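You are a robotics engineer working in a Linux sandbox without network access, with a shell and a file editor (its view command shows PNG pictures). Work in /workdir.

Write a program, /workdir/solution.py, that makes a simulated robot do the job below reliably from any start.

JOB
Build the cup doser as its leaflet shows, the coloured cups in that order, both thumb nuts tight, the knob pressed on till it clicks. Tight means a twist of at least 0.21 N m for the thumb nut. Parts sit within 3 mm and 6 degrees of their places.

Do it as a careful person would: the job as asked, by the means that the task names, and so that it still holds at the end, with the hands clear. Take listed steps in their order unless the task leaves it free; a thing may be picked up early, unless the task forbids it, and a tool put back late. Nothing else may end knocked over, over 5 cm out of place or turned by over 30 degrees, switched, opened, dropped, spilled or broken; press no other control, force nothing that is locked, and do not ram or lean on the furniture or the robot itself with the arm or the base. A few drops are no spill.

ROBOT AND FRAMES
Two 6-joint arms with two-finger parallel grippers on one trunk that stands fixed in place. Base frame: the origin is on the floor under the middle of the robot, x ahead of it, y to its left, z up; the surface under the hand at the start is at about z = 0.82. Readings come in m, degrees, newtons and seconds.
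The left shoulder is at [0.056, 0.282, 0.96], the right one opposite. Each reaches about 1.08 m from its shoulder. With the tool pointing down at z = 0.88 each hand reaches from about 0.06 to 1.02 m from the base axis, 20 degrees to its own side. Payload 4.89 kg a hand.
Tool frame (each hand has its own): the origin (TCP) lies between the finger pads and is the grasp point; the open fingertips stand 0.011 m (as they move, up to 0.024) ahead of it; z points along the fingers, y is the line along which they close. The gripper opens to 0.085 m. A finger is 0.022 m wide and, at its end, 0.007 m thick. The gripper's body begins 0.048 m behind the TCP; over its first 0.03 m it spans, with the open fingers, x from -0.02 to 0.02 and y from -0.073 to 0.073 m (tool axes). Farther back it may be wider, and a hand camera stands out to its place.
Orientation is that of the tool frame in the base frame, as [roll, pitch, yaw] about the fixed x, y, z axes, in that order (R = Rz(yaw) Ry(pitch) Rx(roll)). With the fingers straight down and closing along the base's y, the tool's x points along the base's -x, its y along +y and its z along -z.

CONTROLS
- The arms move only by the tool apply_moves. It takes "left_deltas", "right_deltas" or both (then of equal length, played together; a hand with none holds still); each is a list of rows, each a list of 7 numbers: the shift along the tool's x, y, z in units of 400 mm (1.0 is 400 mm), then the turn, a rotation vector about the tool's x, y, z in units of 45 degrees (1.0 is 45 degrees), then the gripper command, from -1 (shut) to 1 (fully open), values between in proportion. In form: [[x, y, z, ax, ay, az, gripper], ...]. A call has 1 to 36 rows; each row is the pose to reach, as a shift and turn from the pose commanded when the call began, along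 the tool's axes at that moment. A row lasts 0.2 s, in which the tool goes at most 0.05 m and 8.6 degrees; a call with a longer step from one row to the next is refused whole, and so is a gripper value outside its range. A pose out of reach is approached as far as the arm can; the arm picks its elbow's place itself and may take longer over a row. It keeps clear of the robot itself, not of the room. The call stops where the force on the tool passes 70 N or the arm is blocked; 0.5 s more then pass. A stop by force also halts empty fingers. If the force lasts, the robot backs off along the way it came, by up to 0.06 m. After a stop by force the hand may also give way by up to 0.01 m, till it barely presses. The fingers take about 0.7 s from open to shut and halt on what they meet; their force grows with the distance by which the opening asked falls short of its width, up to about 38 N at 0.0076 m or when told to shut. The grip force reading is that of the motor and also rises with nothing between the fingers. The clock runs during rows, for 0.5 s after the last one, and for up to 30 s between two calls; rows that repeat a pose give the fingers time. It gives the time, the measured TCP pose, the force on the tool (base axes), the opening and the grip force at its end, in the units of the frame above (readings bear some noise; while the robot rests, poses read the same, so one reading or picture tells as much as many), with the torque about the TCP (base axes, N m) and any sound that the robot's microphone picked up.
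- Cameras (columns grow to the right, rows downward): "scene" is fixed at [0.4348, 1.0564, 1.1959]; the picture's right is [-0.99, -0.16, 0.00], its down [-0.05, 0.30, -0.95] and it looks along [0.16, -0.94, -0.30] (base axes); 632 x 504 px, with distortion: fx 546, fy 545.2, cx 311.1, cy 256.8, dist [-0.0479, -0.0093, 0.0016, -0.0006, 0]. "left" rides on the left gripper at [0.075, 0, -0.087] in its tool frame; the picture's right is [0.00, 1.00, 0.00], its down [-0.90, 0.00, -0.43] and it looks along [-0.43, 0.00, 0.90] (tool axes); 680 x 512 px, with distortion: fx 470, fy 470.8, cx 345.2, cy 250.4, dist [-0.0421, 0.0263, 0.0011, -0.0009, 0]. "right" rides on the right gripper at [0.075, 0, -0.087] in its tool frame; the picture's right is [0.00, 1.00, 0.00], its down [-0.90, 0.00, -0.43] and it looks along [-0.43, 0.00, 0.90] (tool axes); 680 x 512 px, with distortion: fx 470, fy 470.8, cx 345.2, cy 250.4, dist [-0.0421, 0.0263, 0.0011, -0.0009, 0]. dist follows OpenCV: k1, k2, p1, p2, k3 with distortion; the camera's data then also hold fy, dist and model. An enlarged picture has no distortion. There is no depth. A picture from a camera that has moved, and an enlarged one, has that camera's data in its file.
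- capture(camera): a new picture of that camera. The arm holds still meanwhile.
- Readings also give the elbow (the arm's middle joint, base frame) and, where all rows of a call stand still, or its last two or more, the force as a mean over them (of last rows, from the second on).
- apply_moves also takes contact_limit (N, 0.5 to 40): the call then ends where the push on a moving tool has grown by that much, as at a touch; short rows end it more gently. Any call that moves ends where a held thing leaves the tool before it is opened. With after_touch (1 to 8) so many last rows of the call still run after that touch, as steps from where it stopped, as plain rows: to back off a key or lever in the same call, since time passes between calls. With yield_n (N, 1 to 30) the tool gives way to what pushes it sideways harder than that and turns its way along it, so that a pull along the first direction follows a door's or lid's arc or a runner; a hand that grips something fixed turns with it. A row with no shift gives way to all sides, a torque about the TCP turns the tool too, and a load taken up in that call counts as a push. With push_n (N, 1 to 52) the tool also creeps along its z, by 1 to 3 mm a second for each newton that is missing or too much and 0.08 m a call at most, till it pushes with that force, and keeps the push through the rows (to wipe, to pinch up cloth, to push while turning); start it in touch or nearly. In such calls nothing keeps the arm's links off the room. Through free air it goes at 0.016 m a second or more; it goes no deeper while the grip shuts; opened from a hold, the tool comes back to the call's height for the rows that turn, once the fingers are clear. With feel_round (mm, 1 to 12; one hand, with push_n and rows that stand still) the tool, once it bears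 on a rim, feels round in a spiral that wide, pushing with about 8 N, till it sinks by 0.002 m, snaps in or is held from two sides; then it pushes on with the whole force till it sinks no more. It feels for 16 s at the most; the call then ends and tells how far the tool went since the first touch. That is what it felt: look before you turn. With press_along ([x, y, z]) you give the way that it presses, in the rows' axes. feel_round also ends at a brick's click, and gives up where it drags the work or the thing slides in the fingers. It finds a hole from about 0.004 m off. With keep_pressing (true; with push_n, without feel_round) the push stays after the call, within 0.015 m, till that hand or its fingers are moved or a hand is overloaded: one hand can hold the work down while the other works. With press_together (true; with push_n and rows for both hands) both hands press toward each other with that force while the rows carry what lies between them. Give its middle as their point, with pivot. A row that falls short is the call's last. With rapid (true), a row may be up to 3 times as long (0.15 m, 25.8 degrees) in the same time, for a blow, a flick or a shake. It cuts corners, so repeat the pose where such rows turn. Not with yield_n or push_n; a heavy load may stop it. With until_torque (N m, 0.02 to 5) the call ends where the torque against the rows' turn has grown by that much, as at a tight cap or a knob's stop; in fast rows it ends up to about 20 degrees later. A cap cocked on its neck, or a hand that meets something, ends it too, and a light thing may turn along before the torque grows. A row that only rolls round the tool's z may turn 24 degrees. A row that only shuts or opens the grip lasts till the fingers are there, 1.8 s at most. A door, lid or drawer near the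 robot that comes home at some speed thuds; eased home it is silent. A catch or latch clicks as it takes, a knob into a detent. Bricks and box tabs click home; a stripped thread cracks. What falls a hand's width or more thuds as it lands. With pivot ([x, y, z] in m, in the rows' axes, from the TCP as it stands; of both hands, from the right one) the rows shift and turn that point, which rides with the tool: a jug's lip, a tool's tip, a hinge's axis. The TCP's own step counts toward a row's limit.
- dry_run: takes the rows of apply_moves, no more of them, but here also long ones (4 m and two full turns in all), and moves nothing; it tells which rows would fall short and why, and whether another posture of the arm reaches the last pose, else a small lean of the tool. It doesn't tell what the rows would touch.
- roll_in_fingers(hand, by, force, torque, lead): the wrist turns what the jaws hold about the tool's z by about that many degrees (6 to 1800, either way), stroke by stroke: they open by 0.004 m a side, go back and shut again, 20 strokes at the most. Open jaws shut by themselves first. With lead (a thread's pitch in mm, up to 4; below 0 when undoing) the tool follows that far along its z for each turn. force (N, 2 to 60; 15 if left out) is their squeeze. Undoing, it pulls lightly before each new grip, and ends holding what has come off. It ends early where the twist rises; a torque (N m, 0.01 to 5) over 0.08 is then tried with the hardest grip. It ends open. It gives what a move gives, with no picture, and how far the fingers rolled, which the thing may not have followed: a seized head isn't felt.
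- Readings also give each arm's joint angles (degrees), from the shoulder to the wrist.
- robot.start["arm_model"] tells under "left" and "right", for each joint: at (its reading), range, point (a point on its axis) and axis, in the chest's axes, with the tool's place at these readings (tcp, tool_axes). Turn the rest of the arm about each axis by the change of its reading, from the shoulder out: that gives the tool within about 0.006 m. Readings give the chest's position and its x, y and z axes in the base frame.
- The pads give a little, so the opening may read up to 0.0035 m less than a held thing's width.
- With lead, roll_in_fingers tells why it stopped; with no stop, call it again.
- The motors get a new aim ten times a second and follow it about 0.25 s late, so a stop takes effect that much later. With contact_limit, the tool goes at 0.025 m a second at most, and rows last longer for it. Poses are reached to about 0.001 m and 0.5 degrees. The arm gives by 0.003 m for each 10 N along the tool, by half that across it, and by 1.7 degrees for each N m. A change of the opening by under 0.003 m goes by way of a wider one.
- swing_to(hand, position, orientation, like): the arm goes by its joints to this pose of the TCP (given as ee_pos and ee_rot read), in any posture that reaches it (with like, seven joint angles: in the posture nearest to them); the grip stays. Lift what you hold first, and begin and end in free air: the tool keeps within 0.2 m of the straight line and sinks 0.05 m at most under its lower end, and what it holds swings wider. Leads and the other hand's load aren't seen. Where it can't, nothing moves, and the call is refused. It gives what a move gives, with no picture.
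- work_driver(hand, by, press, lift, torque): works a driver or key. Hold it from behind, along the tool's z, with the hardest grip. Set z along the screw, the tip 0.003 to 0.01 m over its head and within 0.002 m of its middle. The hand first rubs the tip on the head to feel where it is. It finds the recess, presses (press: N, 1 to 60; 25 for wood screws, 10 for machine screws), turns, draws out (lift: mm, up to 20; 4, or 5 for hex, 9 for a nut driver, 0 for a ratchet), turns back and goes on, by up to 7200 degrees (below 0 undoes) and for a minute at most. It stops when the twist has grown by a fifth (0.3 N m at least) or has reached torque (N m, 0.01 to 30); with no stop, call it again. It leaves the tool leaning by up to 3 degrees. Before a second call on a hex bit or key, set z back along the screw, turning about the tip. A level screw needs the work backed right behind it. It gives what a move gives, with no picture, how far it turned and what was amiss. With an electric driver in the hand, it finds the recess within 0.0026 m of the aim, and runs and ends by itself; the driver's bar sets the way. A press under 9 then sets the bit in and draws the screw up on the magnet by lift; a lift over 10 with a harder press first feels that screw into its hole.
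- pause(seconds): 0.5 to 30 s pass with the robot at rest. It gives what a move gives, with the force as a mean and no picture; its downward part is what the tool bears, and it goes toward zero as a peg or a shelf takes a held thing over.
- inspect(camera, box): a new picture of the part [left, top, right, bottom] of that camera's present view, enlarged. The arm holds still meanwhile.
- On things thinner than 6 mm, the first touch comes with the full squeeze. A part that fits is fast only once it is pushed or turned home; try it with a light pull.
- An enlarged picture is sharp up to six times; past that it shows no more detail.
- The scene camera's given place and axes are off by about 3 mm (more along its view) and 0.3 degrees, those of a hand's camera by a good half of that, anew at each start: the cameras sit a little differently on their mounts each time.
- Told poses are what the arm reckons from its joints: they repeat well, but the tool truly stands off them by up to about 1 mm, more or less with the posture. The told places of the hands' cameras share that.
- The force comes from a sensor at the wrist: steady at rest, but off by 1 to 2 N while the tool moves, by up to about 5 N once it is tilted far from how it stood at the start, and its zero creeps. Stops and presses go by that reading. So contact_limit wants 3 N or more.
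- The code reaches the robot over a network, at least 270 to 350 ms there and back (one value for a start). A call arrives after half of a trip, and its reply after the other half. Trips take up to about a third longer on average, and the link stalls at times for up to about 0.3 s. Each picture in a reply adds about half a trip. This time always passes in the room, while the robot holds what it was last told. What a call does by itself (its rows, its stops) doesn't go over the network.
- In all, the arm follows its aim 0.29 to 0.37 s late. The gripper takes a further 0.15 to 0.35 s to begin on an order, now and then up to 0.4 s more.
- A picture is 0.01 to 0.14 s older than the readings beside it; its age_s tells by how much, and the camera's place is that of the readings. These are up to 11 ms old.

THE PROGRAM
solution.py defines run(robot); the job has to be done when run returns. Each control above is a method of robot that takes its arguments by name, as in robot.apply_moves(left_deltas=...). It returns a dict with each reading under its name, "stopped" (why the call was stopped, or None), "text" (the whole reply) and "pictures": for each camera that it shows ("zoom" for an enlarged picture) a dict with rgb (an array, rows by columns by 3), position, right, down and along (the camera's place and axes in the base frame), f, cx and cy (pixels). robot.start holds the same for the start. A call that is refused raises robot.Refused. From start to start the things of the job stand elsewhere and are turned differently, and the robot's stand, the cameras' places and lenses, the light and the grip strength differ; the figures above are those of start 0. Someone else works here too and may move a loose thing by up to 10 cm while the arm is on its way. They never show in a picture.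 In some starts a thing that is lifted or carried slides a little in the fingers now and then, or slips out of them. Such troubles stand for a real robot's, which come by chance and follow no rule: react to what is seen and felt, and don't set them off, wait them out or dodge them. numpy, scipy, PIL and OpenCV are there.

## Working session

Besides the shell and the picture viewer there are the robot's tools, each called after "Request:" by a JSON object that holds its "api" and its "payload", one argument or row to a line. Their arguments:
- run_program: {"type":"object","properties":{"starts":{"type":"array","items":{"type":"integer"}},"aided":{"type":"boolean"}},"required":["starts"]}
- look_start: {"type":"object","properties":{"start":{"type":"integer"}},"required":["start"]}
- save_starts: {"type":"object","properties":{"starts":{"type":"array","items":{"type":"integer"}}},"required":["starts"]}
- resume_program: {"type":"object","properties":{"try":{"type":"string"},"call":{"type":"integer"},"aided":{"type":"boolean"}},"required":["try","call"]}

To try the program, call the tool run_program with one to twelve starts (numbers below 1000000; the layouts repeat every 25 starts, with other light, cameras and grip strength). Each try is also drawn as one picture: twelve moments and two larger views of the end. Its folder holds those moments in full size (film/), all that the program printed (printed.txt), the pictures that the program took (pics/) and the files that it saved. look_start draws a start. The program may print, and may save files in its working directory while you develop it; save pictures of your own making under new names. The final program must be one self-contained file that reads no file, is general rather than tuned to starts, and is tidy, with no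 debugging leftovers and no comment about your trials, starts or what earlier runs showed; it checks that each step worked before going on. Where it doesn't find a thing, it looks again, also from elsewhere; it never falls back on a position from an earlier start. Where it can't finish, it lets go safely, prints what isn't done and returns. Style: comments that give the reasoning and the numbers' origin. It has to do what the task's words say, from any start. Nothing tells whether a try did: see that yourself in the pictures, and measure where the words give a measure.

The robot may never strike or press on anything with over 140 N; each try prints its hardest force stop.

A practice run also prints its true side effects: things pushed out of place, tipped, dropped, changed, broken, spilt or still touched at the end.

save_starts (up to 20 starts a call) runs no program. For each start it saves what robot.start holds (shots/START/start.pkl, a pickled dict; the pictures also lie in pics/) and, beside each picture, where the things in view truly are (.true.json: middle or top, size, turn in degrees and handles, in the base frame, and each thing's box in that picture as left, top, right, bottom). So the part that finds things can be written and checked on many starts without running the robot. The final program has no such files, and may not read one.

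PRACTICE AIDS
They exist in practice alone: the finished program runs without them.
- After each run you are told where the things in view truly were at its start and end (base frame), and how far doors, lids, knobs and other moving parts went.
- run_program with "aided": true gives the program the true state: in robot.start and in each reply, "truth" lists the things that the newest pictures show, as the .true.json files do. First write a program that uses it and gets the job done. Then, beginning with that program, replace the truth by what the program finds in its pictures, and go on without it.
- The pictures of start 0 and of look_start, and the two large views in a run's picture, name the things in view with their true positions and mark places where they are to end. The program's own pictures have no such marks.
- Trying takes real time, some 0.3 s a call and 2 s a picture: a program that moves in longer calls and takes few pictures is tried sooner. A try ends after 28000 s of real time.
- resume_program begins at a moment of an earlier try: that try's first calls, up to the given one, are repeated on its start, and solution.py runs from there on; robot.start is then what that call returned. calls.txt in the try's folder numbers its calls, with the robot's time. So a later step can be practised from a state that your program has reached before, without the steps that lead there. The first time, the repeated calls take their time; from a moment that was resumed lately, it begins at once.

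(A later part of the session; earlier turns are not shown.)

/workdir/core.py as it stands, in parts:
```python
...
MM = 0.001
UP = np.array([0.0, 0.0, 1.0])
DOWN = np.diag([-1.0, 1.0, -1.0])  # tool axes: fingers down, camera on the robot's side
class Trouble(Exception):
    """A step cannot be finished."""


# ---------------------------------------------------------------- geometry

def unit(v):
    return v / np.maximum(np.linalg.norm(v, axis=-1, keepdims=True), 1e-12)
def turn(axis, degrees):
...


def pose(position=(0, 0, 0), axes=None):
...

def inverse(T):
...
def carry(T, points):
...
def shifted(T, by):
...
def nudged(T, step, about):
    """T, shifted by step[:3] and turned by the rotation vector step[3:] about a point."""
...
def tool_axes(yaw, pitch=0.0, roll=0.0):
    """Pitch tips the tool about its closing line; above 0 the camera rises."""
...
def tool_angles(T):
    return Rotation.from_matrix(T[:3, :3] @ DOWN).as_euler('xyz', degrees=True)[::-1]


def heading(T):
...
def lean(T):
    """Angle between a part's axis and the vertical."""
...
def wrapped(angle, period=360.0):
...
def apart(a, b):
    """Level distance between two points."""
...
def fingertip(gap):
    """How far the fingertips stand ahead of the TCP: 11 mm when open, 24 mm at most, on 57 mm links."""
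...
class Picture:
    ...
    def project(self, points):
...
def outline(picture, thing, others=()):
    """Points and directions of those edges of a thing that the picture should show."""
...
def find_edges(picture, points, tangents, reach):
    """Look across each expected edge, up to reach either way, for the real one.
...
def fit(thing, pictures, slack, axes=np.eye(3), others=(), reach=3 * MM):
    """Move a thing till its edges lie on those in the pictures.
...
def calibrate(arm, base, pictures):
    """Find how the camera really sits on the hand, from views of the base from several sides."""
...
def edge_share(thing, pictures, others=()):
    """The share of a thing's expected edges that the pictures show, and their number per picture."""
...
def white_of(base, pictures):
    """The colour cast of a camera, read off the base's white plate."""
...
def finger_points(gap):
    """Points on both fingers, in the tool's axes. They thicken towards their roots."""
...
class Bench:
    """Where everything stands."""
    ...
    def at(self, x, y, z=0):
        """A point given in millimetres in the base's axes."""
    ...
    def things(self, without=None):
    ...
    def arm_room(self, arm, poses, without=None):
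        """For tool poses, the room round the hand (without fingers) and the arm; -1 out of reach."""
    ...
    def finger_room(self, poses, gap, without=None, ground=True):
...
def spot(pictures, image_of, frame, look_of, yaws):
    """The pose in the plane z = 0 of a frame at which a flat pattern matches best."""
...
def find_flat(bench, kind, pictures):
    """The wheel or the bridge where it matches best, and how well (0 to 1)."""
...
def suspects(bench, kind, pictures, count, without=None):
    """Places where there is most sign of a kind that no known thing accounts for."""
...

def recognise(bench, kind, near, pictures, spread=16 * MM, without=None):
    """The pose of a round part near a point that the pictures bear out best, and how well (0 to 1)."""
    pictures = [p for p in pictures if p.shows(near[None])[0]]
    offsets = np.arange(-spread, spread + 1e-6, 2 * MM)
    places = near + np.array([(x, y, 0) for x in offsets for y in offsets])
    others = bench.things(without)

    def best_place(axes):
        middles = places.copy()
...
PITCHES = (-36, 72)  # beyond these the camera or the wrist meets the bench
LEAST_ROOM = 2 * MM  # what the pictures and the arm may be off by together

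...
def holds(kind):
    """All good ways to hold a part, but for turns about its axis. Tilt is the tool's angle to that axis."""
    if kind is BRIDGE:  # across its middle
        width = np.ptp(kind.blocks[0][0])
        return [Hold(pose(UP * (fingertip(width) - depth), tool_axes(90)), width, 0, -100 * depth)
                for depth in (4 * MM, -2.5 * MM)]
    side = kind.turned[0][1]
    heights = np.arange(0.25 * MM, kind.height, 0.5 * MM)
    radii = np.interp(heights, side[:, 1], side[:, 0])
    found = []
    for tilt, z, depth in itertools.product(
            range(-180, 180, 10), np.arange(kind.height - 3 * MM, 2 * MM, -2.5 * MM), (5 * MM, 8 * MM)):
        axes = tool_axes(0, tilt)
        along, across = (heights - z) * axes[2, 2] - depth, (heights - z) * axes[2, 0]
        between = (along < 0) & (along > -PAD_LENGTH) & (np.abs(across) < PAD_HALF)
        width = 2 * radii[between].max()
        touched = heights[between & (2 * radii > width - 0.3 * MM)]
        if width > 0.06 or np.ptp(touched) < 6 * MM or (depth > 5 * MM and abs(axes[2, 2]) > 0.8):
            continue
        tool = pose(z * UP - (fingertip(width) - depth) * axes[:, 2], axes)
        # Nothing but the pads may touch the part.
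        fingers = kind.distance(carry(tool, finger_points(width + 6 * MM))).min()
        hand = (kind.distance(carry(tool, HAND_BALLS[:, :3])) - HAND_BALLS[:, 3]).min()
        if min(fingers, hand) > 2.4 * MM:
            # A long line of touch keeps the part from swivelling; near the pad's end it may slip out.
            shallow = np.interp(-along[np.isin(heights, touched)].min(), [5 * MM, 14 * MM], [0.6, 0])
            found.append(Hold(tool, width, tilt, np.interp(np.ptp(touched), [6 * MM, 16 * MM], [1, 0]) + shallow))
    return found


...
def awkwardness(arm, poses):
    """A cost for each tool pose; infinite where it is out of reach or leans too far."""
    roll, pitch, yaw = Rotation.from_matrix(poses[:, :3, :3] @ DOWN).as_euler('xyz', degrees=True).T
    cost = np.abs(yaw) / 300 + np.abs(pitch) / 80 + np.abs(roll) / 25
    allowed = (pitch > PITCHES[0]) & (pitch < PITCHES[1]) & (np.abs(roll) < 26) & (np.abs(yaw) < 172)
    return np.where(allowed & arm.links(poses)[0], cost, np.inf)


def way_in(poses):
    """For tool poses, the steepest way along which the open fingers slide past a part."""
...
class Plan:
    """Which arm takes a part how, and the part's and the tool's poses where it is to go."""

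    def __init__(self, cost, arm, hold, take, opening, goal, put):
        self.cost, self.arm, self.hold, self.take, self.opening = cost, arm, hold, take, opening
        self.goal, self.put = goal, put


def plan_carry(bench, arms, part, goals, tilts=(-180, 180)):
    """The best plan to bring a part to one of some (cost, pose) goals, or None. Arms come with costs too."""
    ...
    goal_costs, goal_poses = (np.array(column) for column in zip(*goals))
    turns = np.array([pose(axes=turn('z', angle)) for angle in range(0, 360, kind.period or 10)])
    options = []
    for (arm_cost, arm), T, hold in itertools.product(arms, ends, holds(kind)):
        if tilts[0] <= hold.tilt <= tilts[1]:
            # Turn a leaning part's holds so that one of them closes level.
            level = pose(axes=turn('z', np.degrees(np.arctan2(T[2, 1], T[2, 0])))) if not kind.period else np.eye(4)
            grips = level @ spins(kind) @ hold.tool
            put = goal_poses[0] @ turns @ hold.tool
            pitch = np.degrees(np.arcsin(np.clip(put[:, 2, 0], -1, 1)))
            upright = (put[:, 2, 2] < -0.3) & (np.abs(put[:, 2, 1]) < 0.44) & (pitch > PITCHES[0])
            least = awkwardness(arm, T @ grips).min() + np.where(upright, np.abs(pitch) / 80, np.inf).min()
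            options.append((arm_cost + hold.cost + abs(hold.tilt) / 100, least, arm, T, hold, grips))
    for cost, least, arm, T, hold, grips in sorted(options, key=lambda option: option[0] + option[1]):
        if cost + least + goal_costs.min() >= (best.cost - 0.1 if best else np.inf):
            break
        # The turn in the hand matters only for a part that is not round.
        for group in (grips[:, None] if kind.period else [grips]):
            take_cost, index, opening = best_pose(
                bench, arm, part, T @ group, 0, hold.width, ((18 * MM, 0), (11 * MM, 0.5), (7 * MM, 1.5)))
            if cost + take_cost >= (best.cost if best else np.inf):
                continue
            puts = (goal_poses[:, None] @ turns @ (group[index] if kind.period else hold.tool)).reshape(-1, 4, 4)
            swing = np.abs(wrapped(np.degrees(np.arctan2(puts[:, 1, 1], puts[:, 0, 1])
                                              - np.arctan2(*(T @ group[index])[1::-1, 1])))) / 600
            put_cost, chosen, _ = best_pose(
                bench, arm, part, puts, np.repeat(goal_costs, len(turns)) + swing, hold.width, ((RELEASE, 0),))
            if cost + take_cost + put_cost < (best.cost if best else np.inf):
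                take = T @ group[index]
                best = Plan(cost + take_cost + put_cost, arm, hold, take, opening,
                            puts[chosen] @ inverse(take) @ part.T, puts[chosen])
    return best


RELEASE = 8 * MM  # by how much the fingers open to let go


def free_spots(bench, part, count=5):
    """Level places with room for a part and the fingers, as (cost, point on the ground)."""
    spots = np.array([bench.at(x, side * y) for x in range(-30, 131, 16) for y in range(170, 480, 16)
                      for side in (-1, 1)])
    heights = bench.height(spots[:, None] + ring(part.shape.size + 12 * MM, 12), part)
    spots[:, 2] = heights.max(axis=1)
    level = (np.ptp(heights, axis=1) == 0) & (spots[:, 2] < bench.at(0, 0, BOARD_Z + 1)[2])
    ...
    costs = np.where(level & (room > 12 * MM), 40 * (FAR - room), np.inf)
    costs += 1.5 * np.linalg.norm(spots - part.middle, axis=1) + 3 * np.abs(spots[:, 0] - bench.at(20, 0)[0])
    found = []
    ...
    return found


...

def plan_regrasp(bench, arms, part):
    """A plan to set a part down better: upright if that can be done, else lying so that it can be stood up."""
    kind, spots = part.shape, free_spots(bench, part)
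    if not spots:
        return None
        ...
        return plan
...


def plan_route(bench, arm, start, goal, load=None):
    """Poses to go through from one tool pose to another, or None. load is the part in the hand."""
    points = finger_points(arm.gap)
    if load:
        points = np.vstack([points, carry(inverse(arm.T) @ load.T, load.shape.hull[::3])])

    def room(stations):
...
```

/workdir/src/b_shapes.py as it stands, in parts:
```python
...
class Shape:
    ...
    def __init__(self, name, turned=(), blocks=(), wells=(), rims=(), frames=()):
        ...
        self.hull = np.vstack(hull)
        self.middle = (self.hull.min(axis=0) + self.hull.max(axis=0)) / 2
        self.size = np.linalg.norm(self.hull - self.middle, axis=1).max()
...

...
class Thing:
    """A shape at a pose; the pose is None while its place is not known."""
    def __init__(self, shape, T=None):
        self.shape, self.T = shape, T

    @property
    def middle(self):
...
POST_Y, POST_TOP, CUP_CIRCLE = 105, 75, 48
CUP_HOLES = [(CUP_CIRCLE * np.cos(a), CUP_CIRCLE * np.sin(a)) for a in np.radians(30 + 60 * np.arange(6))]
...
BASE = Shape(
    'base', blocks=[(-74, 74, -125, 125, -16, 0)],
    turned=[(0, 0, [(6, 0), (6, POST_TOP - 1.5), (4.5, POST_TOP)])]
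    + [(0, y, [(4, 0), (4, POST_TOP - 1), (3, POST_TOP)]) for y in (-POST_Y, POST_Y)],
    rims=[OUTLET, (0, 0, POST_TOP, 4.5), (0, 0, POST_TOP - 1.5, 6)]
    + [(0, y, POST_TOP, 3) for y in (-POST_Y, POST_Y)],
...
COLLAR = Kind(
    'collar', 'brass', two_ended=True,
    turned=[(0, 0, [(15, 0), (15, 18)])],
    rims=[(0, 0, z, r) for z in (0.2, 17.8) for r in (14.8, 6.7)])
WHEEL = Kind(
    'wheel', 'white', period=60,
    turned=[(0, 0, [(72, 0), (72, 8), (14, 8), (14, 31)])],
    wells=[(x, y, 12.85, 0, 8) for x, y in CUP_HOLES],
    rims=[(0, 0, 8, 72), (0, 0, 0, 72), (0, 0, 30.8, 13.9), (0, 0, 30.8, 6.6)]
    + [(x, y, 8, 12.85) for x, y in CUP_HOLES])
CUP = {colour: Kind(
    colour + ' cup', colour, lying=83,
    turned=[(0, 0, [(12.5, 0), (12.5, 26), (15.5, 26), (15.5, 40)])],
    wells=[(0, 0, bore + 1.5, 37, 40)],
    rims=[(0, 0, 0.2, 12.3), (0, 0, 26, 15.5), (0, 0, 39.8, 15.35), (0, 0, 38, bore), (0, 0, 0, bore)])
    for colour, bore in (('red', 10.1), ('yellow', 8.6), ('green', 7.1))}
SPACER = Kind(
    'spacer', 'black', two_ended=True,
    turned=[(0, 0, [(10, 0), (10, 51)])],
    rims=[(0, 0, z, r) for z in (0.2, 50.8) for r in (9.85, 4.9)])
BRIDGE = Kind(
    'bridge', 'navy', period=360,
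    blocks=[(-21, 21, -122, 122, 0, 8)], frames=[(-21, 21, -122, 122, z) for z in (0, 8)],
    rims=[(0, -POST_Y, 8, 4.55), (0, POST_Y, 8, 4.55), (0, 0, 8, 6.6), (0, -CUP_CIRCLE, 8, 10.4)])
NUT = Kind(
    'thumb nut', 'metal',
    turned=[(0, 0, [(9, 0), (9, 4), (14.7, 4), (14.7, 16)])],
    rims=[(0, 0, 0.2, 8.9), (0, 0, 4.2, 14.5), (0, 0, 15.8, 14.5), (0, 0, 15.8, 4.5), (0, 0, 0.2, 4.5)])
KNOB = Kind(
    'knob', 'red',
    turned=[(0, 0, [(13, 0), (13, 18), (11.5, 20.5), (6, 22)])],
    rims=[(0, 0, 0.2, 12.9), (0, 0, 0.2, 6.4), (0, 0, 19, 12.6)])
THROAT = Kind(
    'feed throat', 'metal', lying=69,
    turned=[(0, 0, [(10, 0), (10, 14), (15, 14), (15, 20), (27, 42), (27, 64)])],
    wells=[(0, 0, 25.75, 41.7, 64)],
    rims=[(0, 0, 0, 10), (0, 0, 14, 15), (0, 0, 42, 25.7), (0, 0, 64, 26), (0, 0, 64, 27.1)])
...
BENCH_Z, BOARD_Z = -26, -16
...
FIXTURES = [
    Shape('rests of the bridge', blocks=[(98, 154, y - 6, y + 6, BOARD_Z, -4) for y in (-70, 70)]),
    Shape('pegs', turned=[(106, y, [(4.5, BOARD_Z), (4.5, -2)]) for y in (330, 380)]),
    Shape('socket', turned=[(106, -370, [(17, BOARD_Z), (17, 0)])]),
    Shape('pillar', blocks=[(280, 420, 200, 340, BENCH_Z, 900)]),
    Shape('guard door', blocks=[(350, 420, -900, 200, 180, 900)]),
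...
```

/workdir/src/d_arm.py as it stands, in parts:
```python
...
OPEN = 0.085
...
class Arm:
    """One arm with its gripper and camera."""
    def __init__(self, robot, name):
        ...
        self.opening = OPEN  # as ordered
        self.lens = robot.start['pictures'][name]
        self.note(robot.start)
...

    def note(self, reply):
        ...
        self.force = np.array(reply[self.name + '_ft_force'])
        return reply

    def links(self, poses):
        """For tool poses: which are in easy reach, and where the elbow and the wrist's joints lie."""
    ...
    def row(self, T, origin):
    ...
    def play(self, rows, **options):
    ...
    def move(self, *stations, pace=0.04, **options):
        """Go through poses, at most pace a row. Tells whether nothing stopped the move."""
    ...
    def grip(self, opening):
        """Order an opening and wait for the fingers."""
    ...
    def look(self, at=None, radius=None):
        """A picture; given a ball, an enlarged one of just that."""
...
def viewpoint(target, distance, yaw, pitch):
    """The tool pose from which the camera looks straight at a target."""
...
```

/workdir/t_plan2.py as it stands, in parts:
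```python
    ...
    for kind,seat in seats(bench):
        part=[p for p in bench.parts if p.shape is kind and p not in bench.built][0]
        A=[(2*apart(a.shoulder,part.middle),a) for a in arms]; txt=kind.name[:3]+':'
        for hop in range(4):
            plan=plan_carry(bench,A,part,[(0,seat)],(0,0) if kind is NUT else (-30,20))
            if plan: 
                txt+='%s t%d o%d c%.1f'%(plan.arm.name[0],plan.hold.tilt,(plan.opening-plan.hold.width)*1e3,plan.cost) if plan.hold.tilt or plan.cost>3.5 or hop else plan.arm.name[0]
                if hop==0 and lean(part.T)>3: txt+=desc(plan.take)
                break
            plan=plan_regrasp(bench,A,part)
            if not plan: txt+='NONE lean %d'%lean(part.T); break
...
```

```bash
cd /workdir && python3 - <<'E'
s=open('src/a_head.py').read()
s=s.replace("""    return Rotation.from_matrix(T[:3, :3] @ DOWN).as_euler('xyz', degrees=True)[::-1]
""","""    \"\"\"Yaw, pitch and roll of a tool pose, or of many.\"\"\"
    R = T[..., :3, :3] @ DOWN
    return np.degrees([np.arctan2(R[..., 1, 0], R[..., 0, 0]), np.arcsin(np.clip(-R[..., 2, 0], -1, 1)),
                       np.arctan2(R[..., 2, 1], R[..., 2, 2])])
""")
s=s.replace('''    """A step cannot be finished."""
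''','''    """A step cannot be finished."""


class Mishap(Trouble):
    """Something went wrong that another attempt may put right."""
''')
open('src/a_head.py','w').write(s)

s=open('src/d_arm.py').read()
s=s.replace("""        self.lens = robot""","""        self.load, self.grasp = None, None  # the part in the hand, and its pose in the tool's axes
        self.lens = robot""")
s=s.replace("""        return reply

    def links""","""        if self.load:
            self.load.T = self.T @ self.grasp
        return reply

    def links""")
open('src/d_arm.py','w').write(s)

s=open('src/g_plan.py').read()
s=s.replace("LEAST_ROOM = 2 * MM  # what the pictures and the arm may be off by together","LEAST_ROOM = 1.6 * MM  # what the pictures and the arm may be off by together\nRELEASE = 8 * MM  # by how much the fingers open to let go")
s=s.replace("RELEASE = 8 * MM  # by how much the fingers open to let go\n\n\ndef free_spots","def free_spots")
s=s.replace("(5 * MM, 8 * MM)):","(3 * MM, 5 * MM, 8 * MM)):").replace("(depth > 5 * MM and abs","(depth != 5 * MM and abs")
s=s.replace("[5 * MM, 14 * MM], [0.6, 0])","[3 * MM, 7 * MM, 14 * MM], [2, 0.5, 0])")
s=s.replace("    roll, pitch, yaw = Rotation.from_matrix(poses[:, :3, :3] @ DOWN).as_euler('xyz', degrees=True).T\n","    yaw, pitch, roll = tool_angles(poses)\n")
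s=s.replace("""            put = goal_poses[0] @ turns @ hold.tool
            pitch = np.degrees(np.arcsin(np.clip(put[:, 2, 0], -1, 1)))
            upright = (put[:, 2, 2] < -0.3) & (np.abs(put[:, 2, 1]) < 0.44) & (pitch > PITCHES[0])
            least = awkwardness(arm, T @ grips).min() + np.where(upright, np.abs(pitch) / 80, np.inf).min()
""","""            least = awkwardness(arm, T @ grips).min()
            if least < np.inf:
                puts = (goal_poses[:, None] @ turns @ hold.tool).reshape(-1, 4, 4)
                least += (awkwardness(arm, puts) + np.repeat(goal_costs, len(turns))).min() * (not kind.period)
""")
s=s.replace("if cost + least + goal_costs.min() >= (best.cost - 0.1 if best else np.inf):","if not cost + least < (best.cost - 0.3 if best else np.inf):")
s=s.replace("""                least += (awkwardness(arm, puts) + np.repeat(goal_costs, len(turns))).min() * (not kind.period)
""","""                least += 0 if kind.period else (awkwardness(arm, puts) + np.repeat(goal_costs, len(turns))).min()
""")
s=s.replace("def free_spots(bench, part, count=5):","def free_spots(bench, part, towards, count=5):")
s=s.replace("    costs += 1.5 * np.linalg.norm(spots - part.middle, axis=1) + 3 * np.abs","    costs += 4 * np.linalg.norm(spots - towards, axis=1) + 3 * np.abs")
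s=s.replace("def plan_regrasp(bench, arms, part):","def plan_regrasp(bench, arms, part, towards):").replace("free_spots(bench, part)\n","free_spots(bench, part, towards)\n")
s=s.replace('''def plan_route(bench, arm, start, goal, load=None):
    """Poses to go through from one tool pose to another, or None. load is the part in the hand."""
    points = finger_points(arm.gap)
    if load:
        points = np.vstack([points, carry(inverse(arm.T) @ load.T, load.shape.hull[::3])])
''','''def plan_route(bench, arm, goal):
    """Poses for the tool to go through to a goal, or None."""
    start, load = arm.T, arm.load
    points = np.vstack([finger_points(arm.gap), finger_points(max(arm.gap, arm.opening))])
    if load:
        points = np.vstack([points, carry(arm.grasp, load.shape.skin)])
''')
open('src/g_plan.py','w').write(s)

s=open('src/b_shapes.py').read()
s=s.replace("""        self.middle = (self.hull.min""","""        self.skin = np.vstack([self.hull, self.creases[0]])[::3]
        self.middle = (self.hull.min""")
open('src/b_shapes.py','w').write(s)

s=open('src/f_find.py').read()
s=s.replace("def recognise(bench, kind, near, pictures, spread=16 * MM, without=None):","def recognise(bench, kind, near, pictures, spread, without=None):")
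open('src/f_find.py','w').write(s)
s=open('t_plan2.py').read()
s=s.replace("plan_regrasp(bench,A,part)","plan_regrasp(bench,A,part,seat[:3,3])").replace("        part=[p for p in bench.parts if p.shape is kind and p not in bench.built][0]\n","        part=[p for p in bench.parts if p.shape is kind and p not in bench.built][0]\n        if part.T is None: bench.built.append(part); continue\n").replace("plan.cost>3.5","plan.cost>5.5")
open('t_plan2.py','w').write(s)
E
cat > src/h_job.py <<'E'
# ---------------------------------------------------------------- the job

class Step:
    """A part's place in the doser (mm, in the base's axes) and the height at which it meets its pin or hole."""

    def __init__(self, kind, x, y, z, entry=POST_TOP, tilts=(-30, 20)):
        self.kind, self.place, self.entry, self.tilts = kind, np.array([x, y, z]) * MM, entry * MM, tilts


# The leaflet's order. The heights add up from the parts: collar 18, wheel 8, spacer 51, bridge 8.
STEPS = [
    Step(COLLAR, 0, 0, 0),
    Step(WHEEL, 0, 0, 18),
    *(Step(CUP[colour], x, y, 0, entry=26) for colour, (x, y) in zip(('red', 'green', 'yellow') * 2, CUP_HOLES)),
    Step(SPACER, 0, POST_Y, 0), Step(SPACER, 0, -POST_Y, 0),
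    Step(BRIDGE, 0, 0, 51),
    Step(NUT, 0, POST_Y, 59, tilts=(0, 0)), Step(NUT, 0, -POST_Y, 59, tilts=(0, 0)),
    Step(KNOB, 0, 0, 63, tilts=(-20, 10)),
    Step(THROAT, 0, -CUP_CIRCLE, 45, entry=59)]

TOUCH = 8  # N; well over the 2 N that the sensor is off by on the move
SURE = {'metal': 0.3, 'black': 0.4}  # how well a part must match to be believed; coloured ones need 0.45


def believed(kind, score):
    return score > SURE.get(kind.colour, 0.45)


class Job:
    def __init__(self, robot):
        self.arms = [Arm(robot, 'left'), Arm(robot, 'right')]
        self.bench = None

    # ------------------------------------------------------------ moving about

    @staticmethod
    def parking(arm):
        return pose([0.38, arm.side * 0.5, 1.18], tool_axes(0))

    def travel(self, arm, goal):
        """Take one hand to a pose by a free way, with the other hand out of the way."""
        for other in self.arms:
            if other is not arm and apart(other.T[:3, 3], self.parking(other)[:3, 3]) > 0.02:
                self.drive(other, self.parking(other))
        self.drive(arm, goal)

    def drive(self, arm, goal):
        route = plan_route(self.bench, arm, goal)
        if route is None:
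            raise Mishap('no free way for the %s hand' % arm.name)
        if not arm.move(*route, pace=0.03 if arm.load else 0.045):
            raise Mishap('the %s hand was stopped: %s' % (arm.name, arm.reply['stopped']))

    @staticmethod
    def settle(arm, goal):
        """Go to a pose nearby. The arm lands up to 1 mm off, but its readings tell by how much."""
        for _ in range(3):
            if not arm.move(goal, pace=0.01):
                raise Mishap('the %s hand was stopped: %s' % (arm.name, arm.reply['stopped']))
            miss = inverse(goal) @ arm.T
            if np.linalg.norm(miss[:3, 3]) < 0.25 * MM and Rotation.from_matrix(miss[:3, :3]).magnitude() < 0.003:
                break

    def arms_for(self, point):
        """The arms with a cost each for working at a point, the best first."""
        costs = [3 * apart(arm.shoulder, point) + 0.4 * (apart(arm.T[:3, 3], self.parking(arm)[:3, 3]) < 0.02)
                 for arm in self.arms]
        return sorted(zip(costs, self.arms), key=lambda item: item[0])

    def view(self, arm, target, distances, yaws, pitches, radius=None):
        """A picture of a target from the first of the given viewpoints that has room, or None."""
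        poses = np.array([viewpoint(target, distance, yaw, pitch)
                          for distance in distances for yaw in yaws for pitch in pitches])
        free = (self.bench.arm_room(arm, poses) > 0.015) & (self.bench.finger_room(poses, OPEN) > 0.015)
        if not free.any():
            return None
        arm.opening = OPEN
        self.travel(arm, poses[free.argmax()])
        return arm.look(target, radius) if radius else arm.look()

    # ------------------------------------------------------------ looking

    def find_base(self):
        left, right = self.arms
        right.move(self.parking(right))
        level = pose([0.6, 0.1, 0.82 - BENCH_Z * MM])  # the bench is at about 0.82
        for x, y in ((0.5, 0.12), (0.6, 0.12), (0.5, 0.3), (0.5, -0.1), (0.4, 0.12)):
            left.move(pose([x, y, 1.2], tool_axes(0)))
            pictures = [left.look()]
            base = Thing(BASE, spot(pictures, lambda p: p.tone, level, base_look, range(-12, 13, 4)))
            fit(base, pictures, (10, 10, 3, 0.05, 0.05, 5), reach=6 * MM)
            if edge_share(base, pictures)[0] > 0.4:
                self.bench = Bench(base)
                return
        raise Trouble('the base is not to be seen')

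    def tune(self, arm):
        """Calibrate an arm's camera on the base. The first arm tells where the base is; the second follows it."""
        target, pictures = self.bench.at(0, 0, 20), []
        for yaw, pitch, distance in ((0, 10, 0.3), (-80, 0, 0.27), (0, -15, 0.25), (80, 0, 0.27)):
            pictures.append(self.view(arm, target, [distance], [yaw * arm.side, yaw * arm.side / 2], [pitch]))
        pictures = [picture for picture in pictures if picture]
        base = Thing(BASE, self.bench.base.T)
        calibrate(arm, base, pictures)
        if edge_share(base, pictures)[0] < 0.45:
            raise Trouble('the %s camera does not bear out the base' % arm.name)
        arm.white = white_of(base, pictures)
        if arm is self.arms[0]:
            self.bench = Bench(base)
        else:
            arm.bias = self.bench.base.T[:3, 3] - base.T[:3, 3]
            arm.note(arm.reply)

    def sweep(self, arm, shift=0):
        """Overlapping pictures of one arm's half of the bench."""
        pictures = [self.view(arm, self.bench.at((85, 55)[k % 2], arm.side * (y + shift), -20), (0.33, 0.37),
                              (90 * arm.side, 60 * arm.side), (14, 0))
                    for k, y in enumerate(range(100, 600, 95))]
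        return [picture for picture in pictures if picture]

    def take_stock(self, pictures, parts, shunned=()):
        """Find in the pictures as many as they show of some parts whose places are not known."""
        # Plain colours first: what is known is left out of the search for the rest.
        for kind in (WHEEL, BRIDGE, *CUP.values(), KNOB, COLLAR, SPACER, THROAT, NUT):
            wanted = [part for part in parts if part.shape is kind and part.T is None]
            if not wanted:
                continue
            if kind.period:
                found = [find_flat(self.bench, kind, pictures)]
            else:
                places = suspects(self.bench, kind, pictures, len(wanted) + (6 if kind.colour == 'metal' else 3))
                found = [recognise(self.bench, kind, place, pictures, 0.75 * kind.size + 4 * MM) for place in places]
            for thing, score in sorted(found, key=lambda item: -item[1]):
                if wanted and believed(kind, score + 0.08):  # a close look will judge more strictly
                    taken = [other.middle for other in self.bench.things() if other.shape.size < 0.06]
                    if kind.period or all(np.linalg.norm(thing.middle - p) > 18 * MM for p in [*taken, *shunned]):
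                        wanted.pop().T = thing.T

    def close_look(self, part):
        """Measure a part from two sides. Tells whether it is there."""
        kind, pictures = part.shape, []
        arm = self.arms_for(part.middle)[0][1]
        first = 1 if tool_angles(arm.T)[0] > 0 else -1
        for side in (first, -first):
            picture = self.view(arm, part.middle, (0.3, 0.34) if kind.period else (0.24, 0.29),
                                side * np.array([50, 35, 65, 20, 85, 5]), (-10, -18, 0, -28),
                                None if kind.period else 0.06)
            pictures += [picture] if picture else []
        if kind.period:
            thing = fit(Thing(kind, part.T), pictures, (6, 6, 3, 3, 3, 4), others=self.bench.things(part), reach=5 * MM)
            score = edge_share(thing, pictures, self.bench.things(part))[0]
        else:
            thing, score = recognise(self.bench, kind, part.middle, pictures, 12 * MM, part)
        log('close', kind.name, 'score %.2f' % score, thing and 'lean %.0f' % lean(thing.T), thing and thing.middle.round(4))
        if believed(kind, score):
            part.T = thing.T
        return believed(kind, score)

    def locate(self, part):
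        """Measure a part closely; if it is not where it was, look round there, then everywhere."""
        shunned = []
        for attempt in range(6):
            if part.T is not None:
                if self.close_look(part):
                    return
                part.last_seen, part.T = part.middle, None
                shunned += [part.last_seen] * (attempt > 0)
            if attempt < 2 and part.last_seen is not None:
                arm = self.arms_for(part.last_seen)[0][1]
                target = np.array([*part.last_seen[:2], self.bench.at(0, 0)[2]])
                pictures = [self.view(arm, target, (0.36, 0.32), (yaw, 0.6 * yaw), (10, 0, -12)) for yaw in (70, 0, -70)]
                self.take_stock([picture for picture in pictures if picture], [part], shunned)
            if part.T is None:
                pictures = [picture for arm in self.arms for picture in self.sweep(arm, -30 * (attempt % 3))]
                self.take_stock(pictures, [p for p in self.bench.parts if p.T is None], shunned)
        raise Trouble('the %s is not to be found' % part.shape.name)

    # ------------------------------------------------------------ handling

    def take(self, part, plan):
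        arm, others = plan.arm, self.bench.things(part)
        arm.opening = plan.opening
        self.travel(arm, shifted(plan.take, 0.05 * way_in(plan.take)))
        # Someone may have moved it meanwhile.
        pictures = [arm.look()]
        seen = fit(Thing(part.shape, part.T), pictures, (2, 2, 0.3, 0.5, 0.5, 0.5), others=others)
        share, shift = edge_share(seen, pictures, others)[0], seen.middle - part.middle
        log('hover', 'share %.2f' % share, (shift / MM).round(1))
        if share < 0.3 or np.linalg.norm(shift) > 3 * MM:
            raise Mishap('the %s has moved' % part.shape.name)
        grasp, goal = inverse(plan.take) @ part.T, shifted(plan.take, shift * [1, 1, 0])
        arm.move(shifted(goal, 0.03 * way_in(goal)), pace=0.015)
        if not arm.move(goal, pace=0.005, contact_limit=TOUCH) and np.linalg.norm(arm.T[:3, 3] - goal[:3, 3]) > 2 * MM:
            raise Mishap('the fingers met something on the way to the %s' % part.shape.name)
        arm.grip(0)
        log('grip', 'gap %.1f of %.1f' % (arm.gap / MM, plan.hold.width / MM), 'miss', ((arm.T[:3, 3] - goal[:3, 3]) / MM).round(1), arm.force.round(1))
        # The pads give, so the opening reads up to 3.5 mm less than the width.
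        if not -4.5 * MM < arm.gap - plan.hold.width < 2 * MM:
            raise Mishap('the fingers did not close on the %s as they should' % part.shape.name)
        arm.load, arm.grasp = part, grasp
        if not arm.move(shifted(arm.T, 0.025 * UP), pace=0.01):
            raise Mishap('the %s did not come up' % part.shape.name)

    def measure_load(self, arm):
        """Measure how the part sits in the fingers, for it may have slid. Gives the picture."""
        part, picture = arm.load, arm.look()
        others, axes = self.bench.things(part), arm.T[:3, :3]
        pads = carry(arm.T, [0, 0, fingertip(arm.gap) - 8 * MM])

        def tried(x, z, swivel):
            start = nudged(part.T, np.concatenate([axes @ [x, 0, z] * MM, np.radians(swivel) * axes[:, 1]]), pads)
            # The pads hold it centred and square; it can only slide and swivel between them.
            spin = 0.3 if part.shape is BRIDGE else 3
            thing = fit(Thing(part.shape, start), [picture], (2, 1, 1.5, 0.4, 3, spin), axes, others)
            return edge_share(thing, [picture], others)[0], thing

        share, thing = tried(0, 0, 0)
        if share < 0.6:
            found = [tried(x, z, swivel) for x in (-5, 0, 5) for z in (-4, 0, 4, 8) for swivel in (-14, 0, 14)]
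            share, thing = max([(share + 0.05, thing), *found], key=lambda item: item[0])
        grasp = inverse(arm.T) @ thing.T
        log('in hand', 'share %.2f' % share, ((carry(grasp, part.shape.middle) - carry(arm.grasp, part.shape.middle)) / MM).round(1),
            Rotation.from_matrix(grasp[:3, :3] @ arm.grasp[:3, :3].T).as_rotvec(degrees=True).round(1))
        show(picture, [thing], others)
        if share < 0.3:
            raise Mishap('the %s is not seen in the fingers' % part.shape.name)
        arm.grasp, part.T = grasp, thing.T
        return picture

    def let_go(self, arm):
        """Open the fingers a little and draw them straight off the part."""
        arm.load = None
        arm.grip(arm.gap + 2 * MM + RELEASE)
        arm.move(shifted(arm.T, 0.045 * way_in(arm.T)), pace=0.015)

    def set_down(self, arm, plan):
        part = arm.load
        up = part.T[:3, :3].T @ plan.goal[:3, :3] if False else None
        self.travel(arm, shifted(plan.put, 0.03 * UP))
        self.measure_load(arm)
        goal = squared(part.T, plan.goal)
        self.settle(arm, shifted(goal @ inverse(arm.grasp), 8 * MM * UP))
        arm.move(shifted(arm.T, -12 * MM * UP), pace=0.003, contact_limit=4)
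        log('down', arm.reply['stopped'], ((part.T[:3, 3] - goal[:3, 3]) / MM).round(1), arm.force.round(1))
        self.let_go(arm)

    # ------------------------------------------------------------ building

    def built(self, kind):
        return [part for part in self.bench.built if part.shape is kind]

    def seat(self, step, picture=None):
        """Where a step's part is to end. A picture taken close by tells it better than the memory."""
        base, others = self.bench.base, self.bench.things()
        if picture:
            base = fit(Thing(BASE, base.T), [picture], (0.6, 0.6, 0.5, 0.02, 0.02, 0.05), others=others[1:], reach=1.5 * MM)
            log('base', ((base.T[:3, 3] - self.bench.base.T[:3, 3]) / MM).round(2), '%.2f %d' % edge_share(base, [picture], others[1:]))
        carrier = {'cup': WHEEL, 'throat': BRIDGE}.get(step.kind.name.split()[-1])
        if not carrier:
            return base.T @ pose(step.place)
        thing = self.built(carrier)[0]
        if picture:
            before = thing.T
            fit(thing, [picture], (0.7, 0.7, 0.5, 0.2, 0.2, 3), others=others, reach=2.5 * MM)
            log(carrier.name, ((thing.T[:3, 3] - self.bench.base.T[:3, 3]) / MM).round(2), '%.2f' % (heading(thing.T) - heading(base.T)), '%.2f %d' % edge_share(thing, [picture], others))
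        askew = wrapped(heading(thing.T) - heading(base.T), carrier.period)
        frame = pose([*thing.T[:2, 3], base.T[2, 3]], turn('z', heading(base.T) + askew))
        return frame @ pose(step.place)

    def put_in(self, arm, plan, step):
        """Lower the held part onto its pin or into its hole, till it rests."""
        part, rise = arm.load, step.entry - step.place[2]
        self.travel(arm, shifted(plan.put, (rise + 0.022) * UP))
        goal = squared(part.T, self.seat(step, self.measure_load(arm)), part.shape.period)
        goal = squared(part.T, goal, part.shape.period)
        tool = goal @ inverse(arm.grasp)
        self.settle(arm, shifted(tool, (rise + 4 * MM) * UP))
        arm.move(shifted(arm.T, -(rise + 6 * MM) * UP), pace=0.005, contact_limit=TOUCH)
        log('lowered', arm.reply['stopped'], ((part.T[:3, 3] - goal[:3, 3]) / MM).round(1), arm.force.round(1))
        if part.T[2, 3] - goal[2, 3] > 2 * MM and part.shape not in (NUT, KNOB):
            press = arm.T[:3, :3].T @ -UP
            arm.play([arm.row(arm.T, arm.T)] * 3, push_n=10, feel_round=3, press_along=press.tolist())
            log('felt', arm.reply['text'][:300], ((part.T[:3, 3] - goal[:3, 3]) / MM).round(1), arm.force.round(1))

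    def in_place(self, arm, part, step):
        """Look whether a part sits where it should."""
        pictures, others, seat = [arm.look()], self.bench.things(part), self.seat(step)
        thing = Thing(part.shape, squared(part.T, seat, part.shape.period))
        fit(thing, pictures, (0.7, 0.7, 3, 1, 1, 2), others=others)
        share = edge_share(thing, pictures, others)[0]
        off = thing.middle - seat[:3, 3] - part.shape.middle[2] * UP
        log('check', part.shape.name, 'share %.2f' % share, (off / MM).round(1), 'lean %.1f' % lean(thing.T), 'heading %.1f' % heading(thing.T))
        show(pictures[0], [thing], others)
        part.T = thing.T
        return share > 0.35 and np.linalg.norm(off) < 2.5 * MM

    def recover(self, part):
        """After a mishap: get the hands free and clear."""
        for arm in self.arms:
            if arm.load:
                raise Trouble('holding')
            if arm.opening == 0:
                arm.grip(arm.gap + 12 * MM)
            if arm.T[2, 3] < self.bench.at(0, 0, 130)[2]:
                arm.move(shifted(arm.T, 0.05 * way_in(arm.T)), pace=0.015)

    def install(self, step):
        loose = [part for part in self.bench.parts if part.shape is step.kind and part not in self.bench.built]
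        seat = self.seat(step)
        part = min(loose, key=lambda p: np.inf if p.T is None else apart(p.middle, seat[:3, 3]))
        for attempt in range(8):
            try:
                self.locate(part)
                arms, seat = self.arms_for(part.middle), self.seat(step)
                plan = plan_carry(self.bench, arms, part, [(0, seat)], step.tilts)
                direct = plan is not None
                plan = plan or plan_regrasp(self.bench, arms, part, seat[:3, 3])
                if not plan:
                    raise Mishap('there is no room to grip the %s' % part.shape.name)
                log('plan', direct, plan.arm.name, 'tilt', plan.hold.tilt, 'cost %.1f' % plan.cost, tool_angles(plan.take).round(), tool_angles(plan.put).round())
                self.take(part, plan)
                if not direct:
                    self.set_down(plan.arm, plan)
                    continue
                self.put_in(plan.arm, plan, step)
                checkpoint(self, 'held')
                self.let_go(plan.arm)
                if self.in_place(plan.arm, part, step):
                    self.bench.built.append(part)
                    return
            except Mishap as mishap:
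                print('Trying again:', mishap)
                self.recover(part)
        raise Trouble('the %s could not be put in' % part.shape.name)

    def prepare(self):
        self.find_base()
        pictures = []
        for arm in self.arms:
            self.tune(arm)
            pictures += self.sweep(arm)
        self.take_stock(pictures, self.bench.parts)


def squared(T, goal, period=0):
    """The goal pose of a part, turned about its axis (by whole periods, if any) to be nearest to T."""
    relative = goal[:3, :3].T @ T[:3, :3]
    if relative[2, 2] < 0:
        raise Trouble('flipped')
    spin = np.degrees(np.arctan2(relative[1, 0] - relative[0, 1], relative[0, 0] + relative[1, 1]))
    return goal @ pose(axes=turn('z', period * round(spin / period) if period else spin))
E
python3 - <<'E'
s=open('/workdir/src/b_shapes.py').read()
s=s.replace("        self.shape, self.T = shape, T\n","        self.shape, self.T, self.last_seen = shape, T, None\n")
open('/workdir/src/b_shapes.py','w').write(s)
# two-ended parts: the plan tells which end is to be the foot
s=open('/workdir/src/g_plan.py').read()
s=s.replace('''    def __init__(self, cost, arm, hold, take, opening, goal, put):
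        self.cost, self.arm, self.hold, self.take, self.opening = cost, arm, hold, take, opening
        self.goal, self.put = goal, put
''','''    def __init__(self, cost, arm, hold, opening, start, take, put):
        self.cost, self.arm, self.hold, self.opening = cost, arm, hold, opening
        self.start, self.take = start, take  # the start may have a two-ended part the other way up
        self.goal, self.put = put @ inverse(take) @ start, put
''')
s=s.replace('''                take = T @ group[index]
                best = Plan(cost + take_cost + put_cost, arm, hold, take, opening,
                            puts[chosen] @ inverse(take) @ part.T, puts[chosen])
''','''                best = Plan(cost + take_cost + put_cost, arm, hold, opening, T, T @ group[index], puts[chosen])
''')
open('/workdir/src/g_plan.py','w').write(s)
s=open('/workdir/src/h_job.py').read()
s=s.replace("        arm.opening = plan.opening\n","        arm.opening, part.T = plan.opening, plan.start\n")
s=s.replace("        up = part.T[:3, :3].T @ plan.goal[:3, :3] if False else None\n","")
s=s.replace("        goal = squared(part.T, goal, part.shape.period)\n","")
s=s.replace("""    if relative[2, 2] < 0:
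        raise Trouble('flipped')
""","")
s=s.replace("""        goal = squared(part.T, self.seat(step, self.measure_load(arm)), part.shape.period)
""","""        seat = self.seat(step, self.measure_load(arm))
        goal = squared(part.T, seat, part.shape.period)
""")
open('/workdir/src/h_job.py','w').write(s)
E
cat > dev.py <<'E'

# ---- development harness
import pickle, os, time, traceback
class Counting:
    def __init__(s, robot, n=0): s._r=robot; s.n=n; s.start=robot.start; s.Refused=robot.Refused
    def __getattr__(s, name):
        f=getattr(s._r,name)
        def g(*a,**k):
            s.n+=1; return f(*a,**k)
        return g
ROBOT=[None]; SHOWN=[0]
def log(*a): print('[%d]'%ROBOT[0].n,*a,flush=True)
def show(p,things,others=()):
    im=p.rgb[...,::-1].copy()
    for t in things:
        P,tg=outline(p,t,others)
        if len(P)<4: continue
        _,miss,clear=find_edges(p,P,tg,0.7*MM)
        for uv,c in zip(p.project(P),clear): cv2.circle(im,tuple(np.round(uv*16).astype(int)),16,(0,255,0) if c>.5 else (255,0,255),-1,cv2.LINE_AA,4)
    cv2.imwrite('o%03d.jpg'%ROBOT[0].n,im[::-1,::-1])
SHAPES={v.name:v for v in [*globals().values(),*CUP.values(),*FIXTURES] if isinstance(v,Shape)}
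def checkpoint(job,tag):
    th=lambda t:(t.T,t.last_seen)
    b=job.bench
    st=dict(n=ROBOT[0].n,tag=tag,base=b.base.T,parts=[th(p) for p in b.parts],built=[b.parts.index(p) for p in b.built],
        arms=[{k:(b.parts.index(v) if k=='load' and v else v) for k,v in vars(a).items() if k not in('robot','reply','lens')}|dict(lens={k:(v[:,:,:0] if k=='rgb' else v) for k,v in a.lens.items()}) for a in job.arms])
    pickle.dump(st,open('c%03d.pkl'%st['n'],'wb'))
def restore(robot,path):
    st=pickle.load(open(path,'rb')); r=ROBOT[0]=Counting(robot,st['n']); job=Job.__new__(Job); job.bench=b=Bench(Thing(BASE,st['base']))
    for p,(T,l) in zip(b.parts,st['parts']): p.T,p.last_seen=T,l
    b.built=[b.parts[i] for i in st['built']]; job.arms=[]
    for d in st['arms']:
        a=Arm.__new__(Arm); vars(a).update(d); a.robot=r; a.reply=robot.start
        if a.load is not None: a.load=b.parts[a.load]
        job.arms.append(a)
    return job
E
cat > m1.py <<'E'
def run(robot):
    ROBOT[0]=Counting(robot); job=Job(ROBOT[0]); t0=time.process_time()
    try:
        job.prepare(); checkpoint(job,'ready'); log('missing',[p.shape.name for p in job.bench.parts if p.T is None],'cpu %.0f'%(time.process_time()-t0))
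        for step in STEPS[:4]:
            job.install(step); checkpoint(job,'built')
    except Exception: traceback.print_exc()
E
cat > mk.sh <<'E'
cat src/[a-g]_*.py > core.py
cat src/[a-h]_*.py dev.py $1 > solution.py
python3 -c "import ast;ast.parse(open('solution.py').read())"
E
sh mk.sh m1.py; (timeout 500 python3 t_plan2.py 8 14 1 > /tmp/a.txt 2>&1 & timeout 500 python3 t_plan2.py 17 18 19 22 > /tmp/b.txt 2>&1; wait); cat /tmp/a.txt /tmp/b.txt
```

```text
8 25s col:l t-20 o18 c4.7(-16,1,-11) whe:l red:r gre:r yel:r red:r gre:r yel:r spa:l spa:[l 89>0 (-6,-19,0)>(59,70,0) c6.2]l t0 o18 c2.2 bri:l thu:r thu:r kno:l fee:r
14 29s col:l whe:l red:l gre:l yel:r red:r gre:r yel:r spa:l spa:[l 89>0 (2,-19,0)>(50,70,0) c6.0]l t0 o18 c2.1 bri:l thu:[l 0>0 (88,10,0)>(9,10,0) c5.5]l t0 o18 c3.8 thu:l kno:l fee:r
1 30s col:l whe:l red:r t-20 o18 c5.7 gre:l yel:r t-10 o18 c4.1 red:r gre:[r 83>83 (3,2,9)>(150,3,0) c6.3]r t-20 o18 c7.4 yel:r t-10 o18 c4.2 spa:l spa:l bri:l thu:l thu:[l 0>0 (-2,-10,0)>(29,-10,0) c5.2]l t0 o18 c3.8 kno:[l 88>0 (140,-17,0)>(50,70,0) c7.8]l t0 o18 c3.3 fee:r t-20 o18 c3.0
17 26s col:l whe:l red:r gre:r yel:r red:r gre:r yel:[r 83>0 (-99,-13,0)>(-59,70,0) c6.0]r t0 o18 c3.7 spa:l bri:l thu:r thu:r kno:l fee:r
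18 28s col:l whe:l red:r gre:r t-10 o18 c4.5 yel:[r 179>83 (-147,70,0)>(150,-27,0) c7.8][r 83>0 (-29,-13,0)>(-120,69,0) c6.3]r t0 o18 c3.4 red:r gre:r yel:NONE lean 180 spa:l spa:l bri:l thu:[r 0>0 (-1,-19,0)>(50,-19,0) c6.0]l t0 o18 c3.9 thu:r kno:l fee:r
19 27s col:l whe:l red:r gre:r yel:r red:[r 85>0 (74,-14,10)>(-59,70,0) c8.5]r t0 o18 c3.6 gre:r yel:r t-10 o18 c4.3 spa:l spa:l bri:l thu:l thu:r kno:l fee:r
22 35s col:l whe:l red:r t-20 o18 c5.8 gre:r t-10 o18 c4.5 yel:[r 83>83 (-96,-3,0)>(0,-3,0) c7.7][l 83>0 (0,-32,0)>(29,50,0) c5.4]l t0 o18 c3.9 red:r gre:r yel:r spa:l spa:l bri:l thu:r thu:r kno:l fee:r(-2,-3,2)
```

Request:
{"api": "run_program", "payload": {
  "starts": [5]
}}

```text
start 5: the program ran to its end; ended at 287 s after 122 calls; force stops 0; side effects: none; picture: runs/008_start5/film.png
truly, at the start (base frame, m): brass collar middle [0.637, 0.381, 0.839], turned -72.0 degrees; cup wheel middle [0.746, 0.315, 0.845], turned -90.0 degrees; green dose cup middle [0.642, -0.339, 0.85], turned -131.0 degrees; yellow dose cup middle [0.787, -0.262, 0.85], turned 125.0 degrees; red dose cup middle [0.864, 0.172, 0.84], turned 77.0 degrees; green dose cup middle [0.714, -0.161, 0.85], turned -133.0 degrees; yellow dose cup middle [0.729, -0.24, 0.85], turned 53.0 degrees; red dose cup middle [0.87, -0.047, 0.84], turned -12.0 degrees; blue bridge middle [0.796, 0.09, 0.846], turned -90.0 degrees; feed throat middle [0.878, -0.168, 0.852], turned -71.0 degrees; black spacer middle [0.849, 0.329, 0.846], turned 163.0 degrees; black spacer middle [0.846, 0.407, 0.846], turned -151.0 degrees; thumb nut middle [0.66, -0.168, 0.838], turned 104.0 degrees; thumb nut middle [0.761, -0.09, 0.838], turned -81.0 degrees; spindle knob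 middle [0.604, 0.289, 0.841], turned -149.0 degrees; doser base middle [0.67, 0.09, 0.875], turned -90.0 degrees
truly, at the end (base frame, m): cup wheel middle [0.67, 0.09, 0.879], turned -90.0 degrees; red dose cup middle [0.712, 0.114, 0.866], turned 79.0 degrees; green dose cup middle [0.669, 0.139, 0.866], turned -176.0 degrees; yellow dose cup middle [0.729, -0.24, 0.85], turned 53.0 degrees; blue bridge middle [0.796, 0.09, 0.846], turned -90.0 degrees; black spacer middle [0.849, 0.329, 0.846], turned 163.0 degrees; black spacer middle [0.846, 0.407, 0.846], turned -151.0 degrees; thumb nut middle [0.66, -0.168, 0.838], turned 104.0 degrees; thumb nut middle [0.761, -0.09, 0.838], turned -81.0 degrees; doser base middle [0.67, 0.09, 0.875], turned -90.0 degrees; doser kit board middle [0.708, 0.09, 0.835], turned -90.0 degrees; doser leaflet middle [1.002, 0.144, 0.955], turned -90.0 degrees; leaflet block middle [1.003, 0.144, 0.801], turned -90.0 degrees
truly, parts that move: reset button slides from 0 (shut) to 4 (open) mm: -0 at the start, -0 to -0 on the way, -0 at the end
[44] missing [] cpu 57
[49] close collar score 0.79 lean 1 [0.6367 0.3814 0.8403]
[49] plan True left tilt 0 cost 4.6 [ 4. -1.  1.] [ 0. -0. -0.]
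[51] hover share 0.91 [ 0.1  0.1 -0.1]
[54] grip gap 28.6 of 30.0 miss [ 0.6  0.3 -0.6] [0.  0.3 0.2]
[57] in hand share 0.91 [ 0.3 -0.4 -0.2] [-0.1  2.1  0.1]
[57] base [ 0.35 -0.04 -0.23] 0.70 359
[61] lowered None [ 0.4 -0.1  0.3] [-0.9  0.2  4.7]
[64] check collar share 0.89 [ 0.  -0.1  0.5] lean 1.0 heading -3.9
[68] close wheel score 0.90 lean 0 [0.7459 0.3156 0.8466]
[68] plan True left tilt 0 cost 2.6 [ 0. -0. -0.] [ 0. -0. -0.]
[70] hover share 0.96 [ 0.1 -0.1 -0. ]
[73] grip gap 27.9 of 28.0 miss [0.2 0.1 0. ] [-0.2  0.3  0.5]
[76] in hand share 0.77 [ 0.1 -0.3  0. ] [-0.   0.1  0. ]
[76] base [ 0.14  0.   -0.17] 0.54 268
[80] lowered None [0.6 0.4 0.1] [-0.3  0.1  3.9]
[83] check wheel share 0.92 [0.6 0.7 0. ] lean 0.2 heading 0.1
[87] close red cup score 0.91 lean 1 [0.8641 0.173  0.8414]
[87] plan True left tilt 0 cost 4.5 [-2. -1.  0.] [ 0. -0.  0.]
[89] hover share 0.90 [ 0.3 -0.3 -0.1]
[92] grip gap 30.3 of 31.0 miss [-0.1 -0.  -0.2] [-0.1 -0.1  0.8]
[95] in hand share 0.83 [-0.6 -0.4  0.5] [ 0.5  0.7 -0.3]
[95] base [ 0.56  0.09 -0.27] 0.77 177
[95] wheel [ 0.69  0.67 18.1 ] 0.01 0.91 268
[99] lowered None [ 0.3 -0.4 -0. ] [-1.   0.1  4.9]
[102] check red cup share 0.94 [ 0.3 -0.1 -0.5] lean 0.4 heading 2.8
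[107] close green cup score 0.86 lean 0 [ 0.7139 -0.1604  0.8512]
[107] plan True right tilt 0 cost 4.2 [ 3. -0.  0.] [-40.  -0.   0.]
[109] hover share 0.84 [ 0.4 -0.1 -0.1]
[112] grip gap 30.3 of 31.0 miss [-0.2  0.5  0.3] [-0.1  1.   1. ]
[115] in hand share 0.81 [-1.4 -0.   1.9] [ 0.   1.3 -0. ]
[115] base [ 0.35 -0.22  0.2 ] 0.73 156
[115] wheel [ 0.63  0.09 17.95] 0.11 0.88 202
[119] lowered None [ 0.2  0.1 -0.9] [-0.1  0.1  1.9]
[122] check green cup share 0.91 [-0.   0.2 -0.8] lean 0.5 heading -42.3
```

```bash
cd /workdir && ls runs/008_start5 | tr '\n' ' '; python3 mont.py v/m.png 3 0.66 runs/008_start5/o057.jpg runs/008_start5/o076.jpg runs/008_start5/o095.jpg runs/008_start5/o102.jpg runs/008_start5/o115.jpg runs/008_start5/o122.jpg
```

```text
c044.pkl c061.pkl c064.pkl c080.pkl c083.pkl c099.pkl c102.pkl c119.pkl c122.pkl calls.txt film film.png o057.jpg o064.jpg o076.jpg o083.jpg o095.jpg o102.jpg o115.jpg o122.jpg pics printed.txt solution.py 
```

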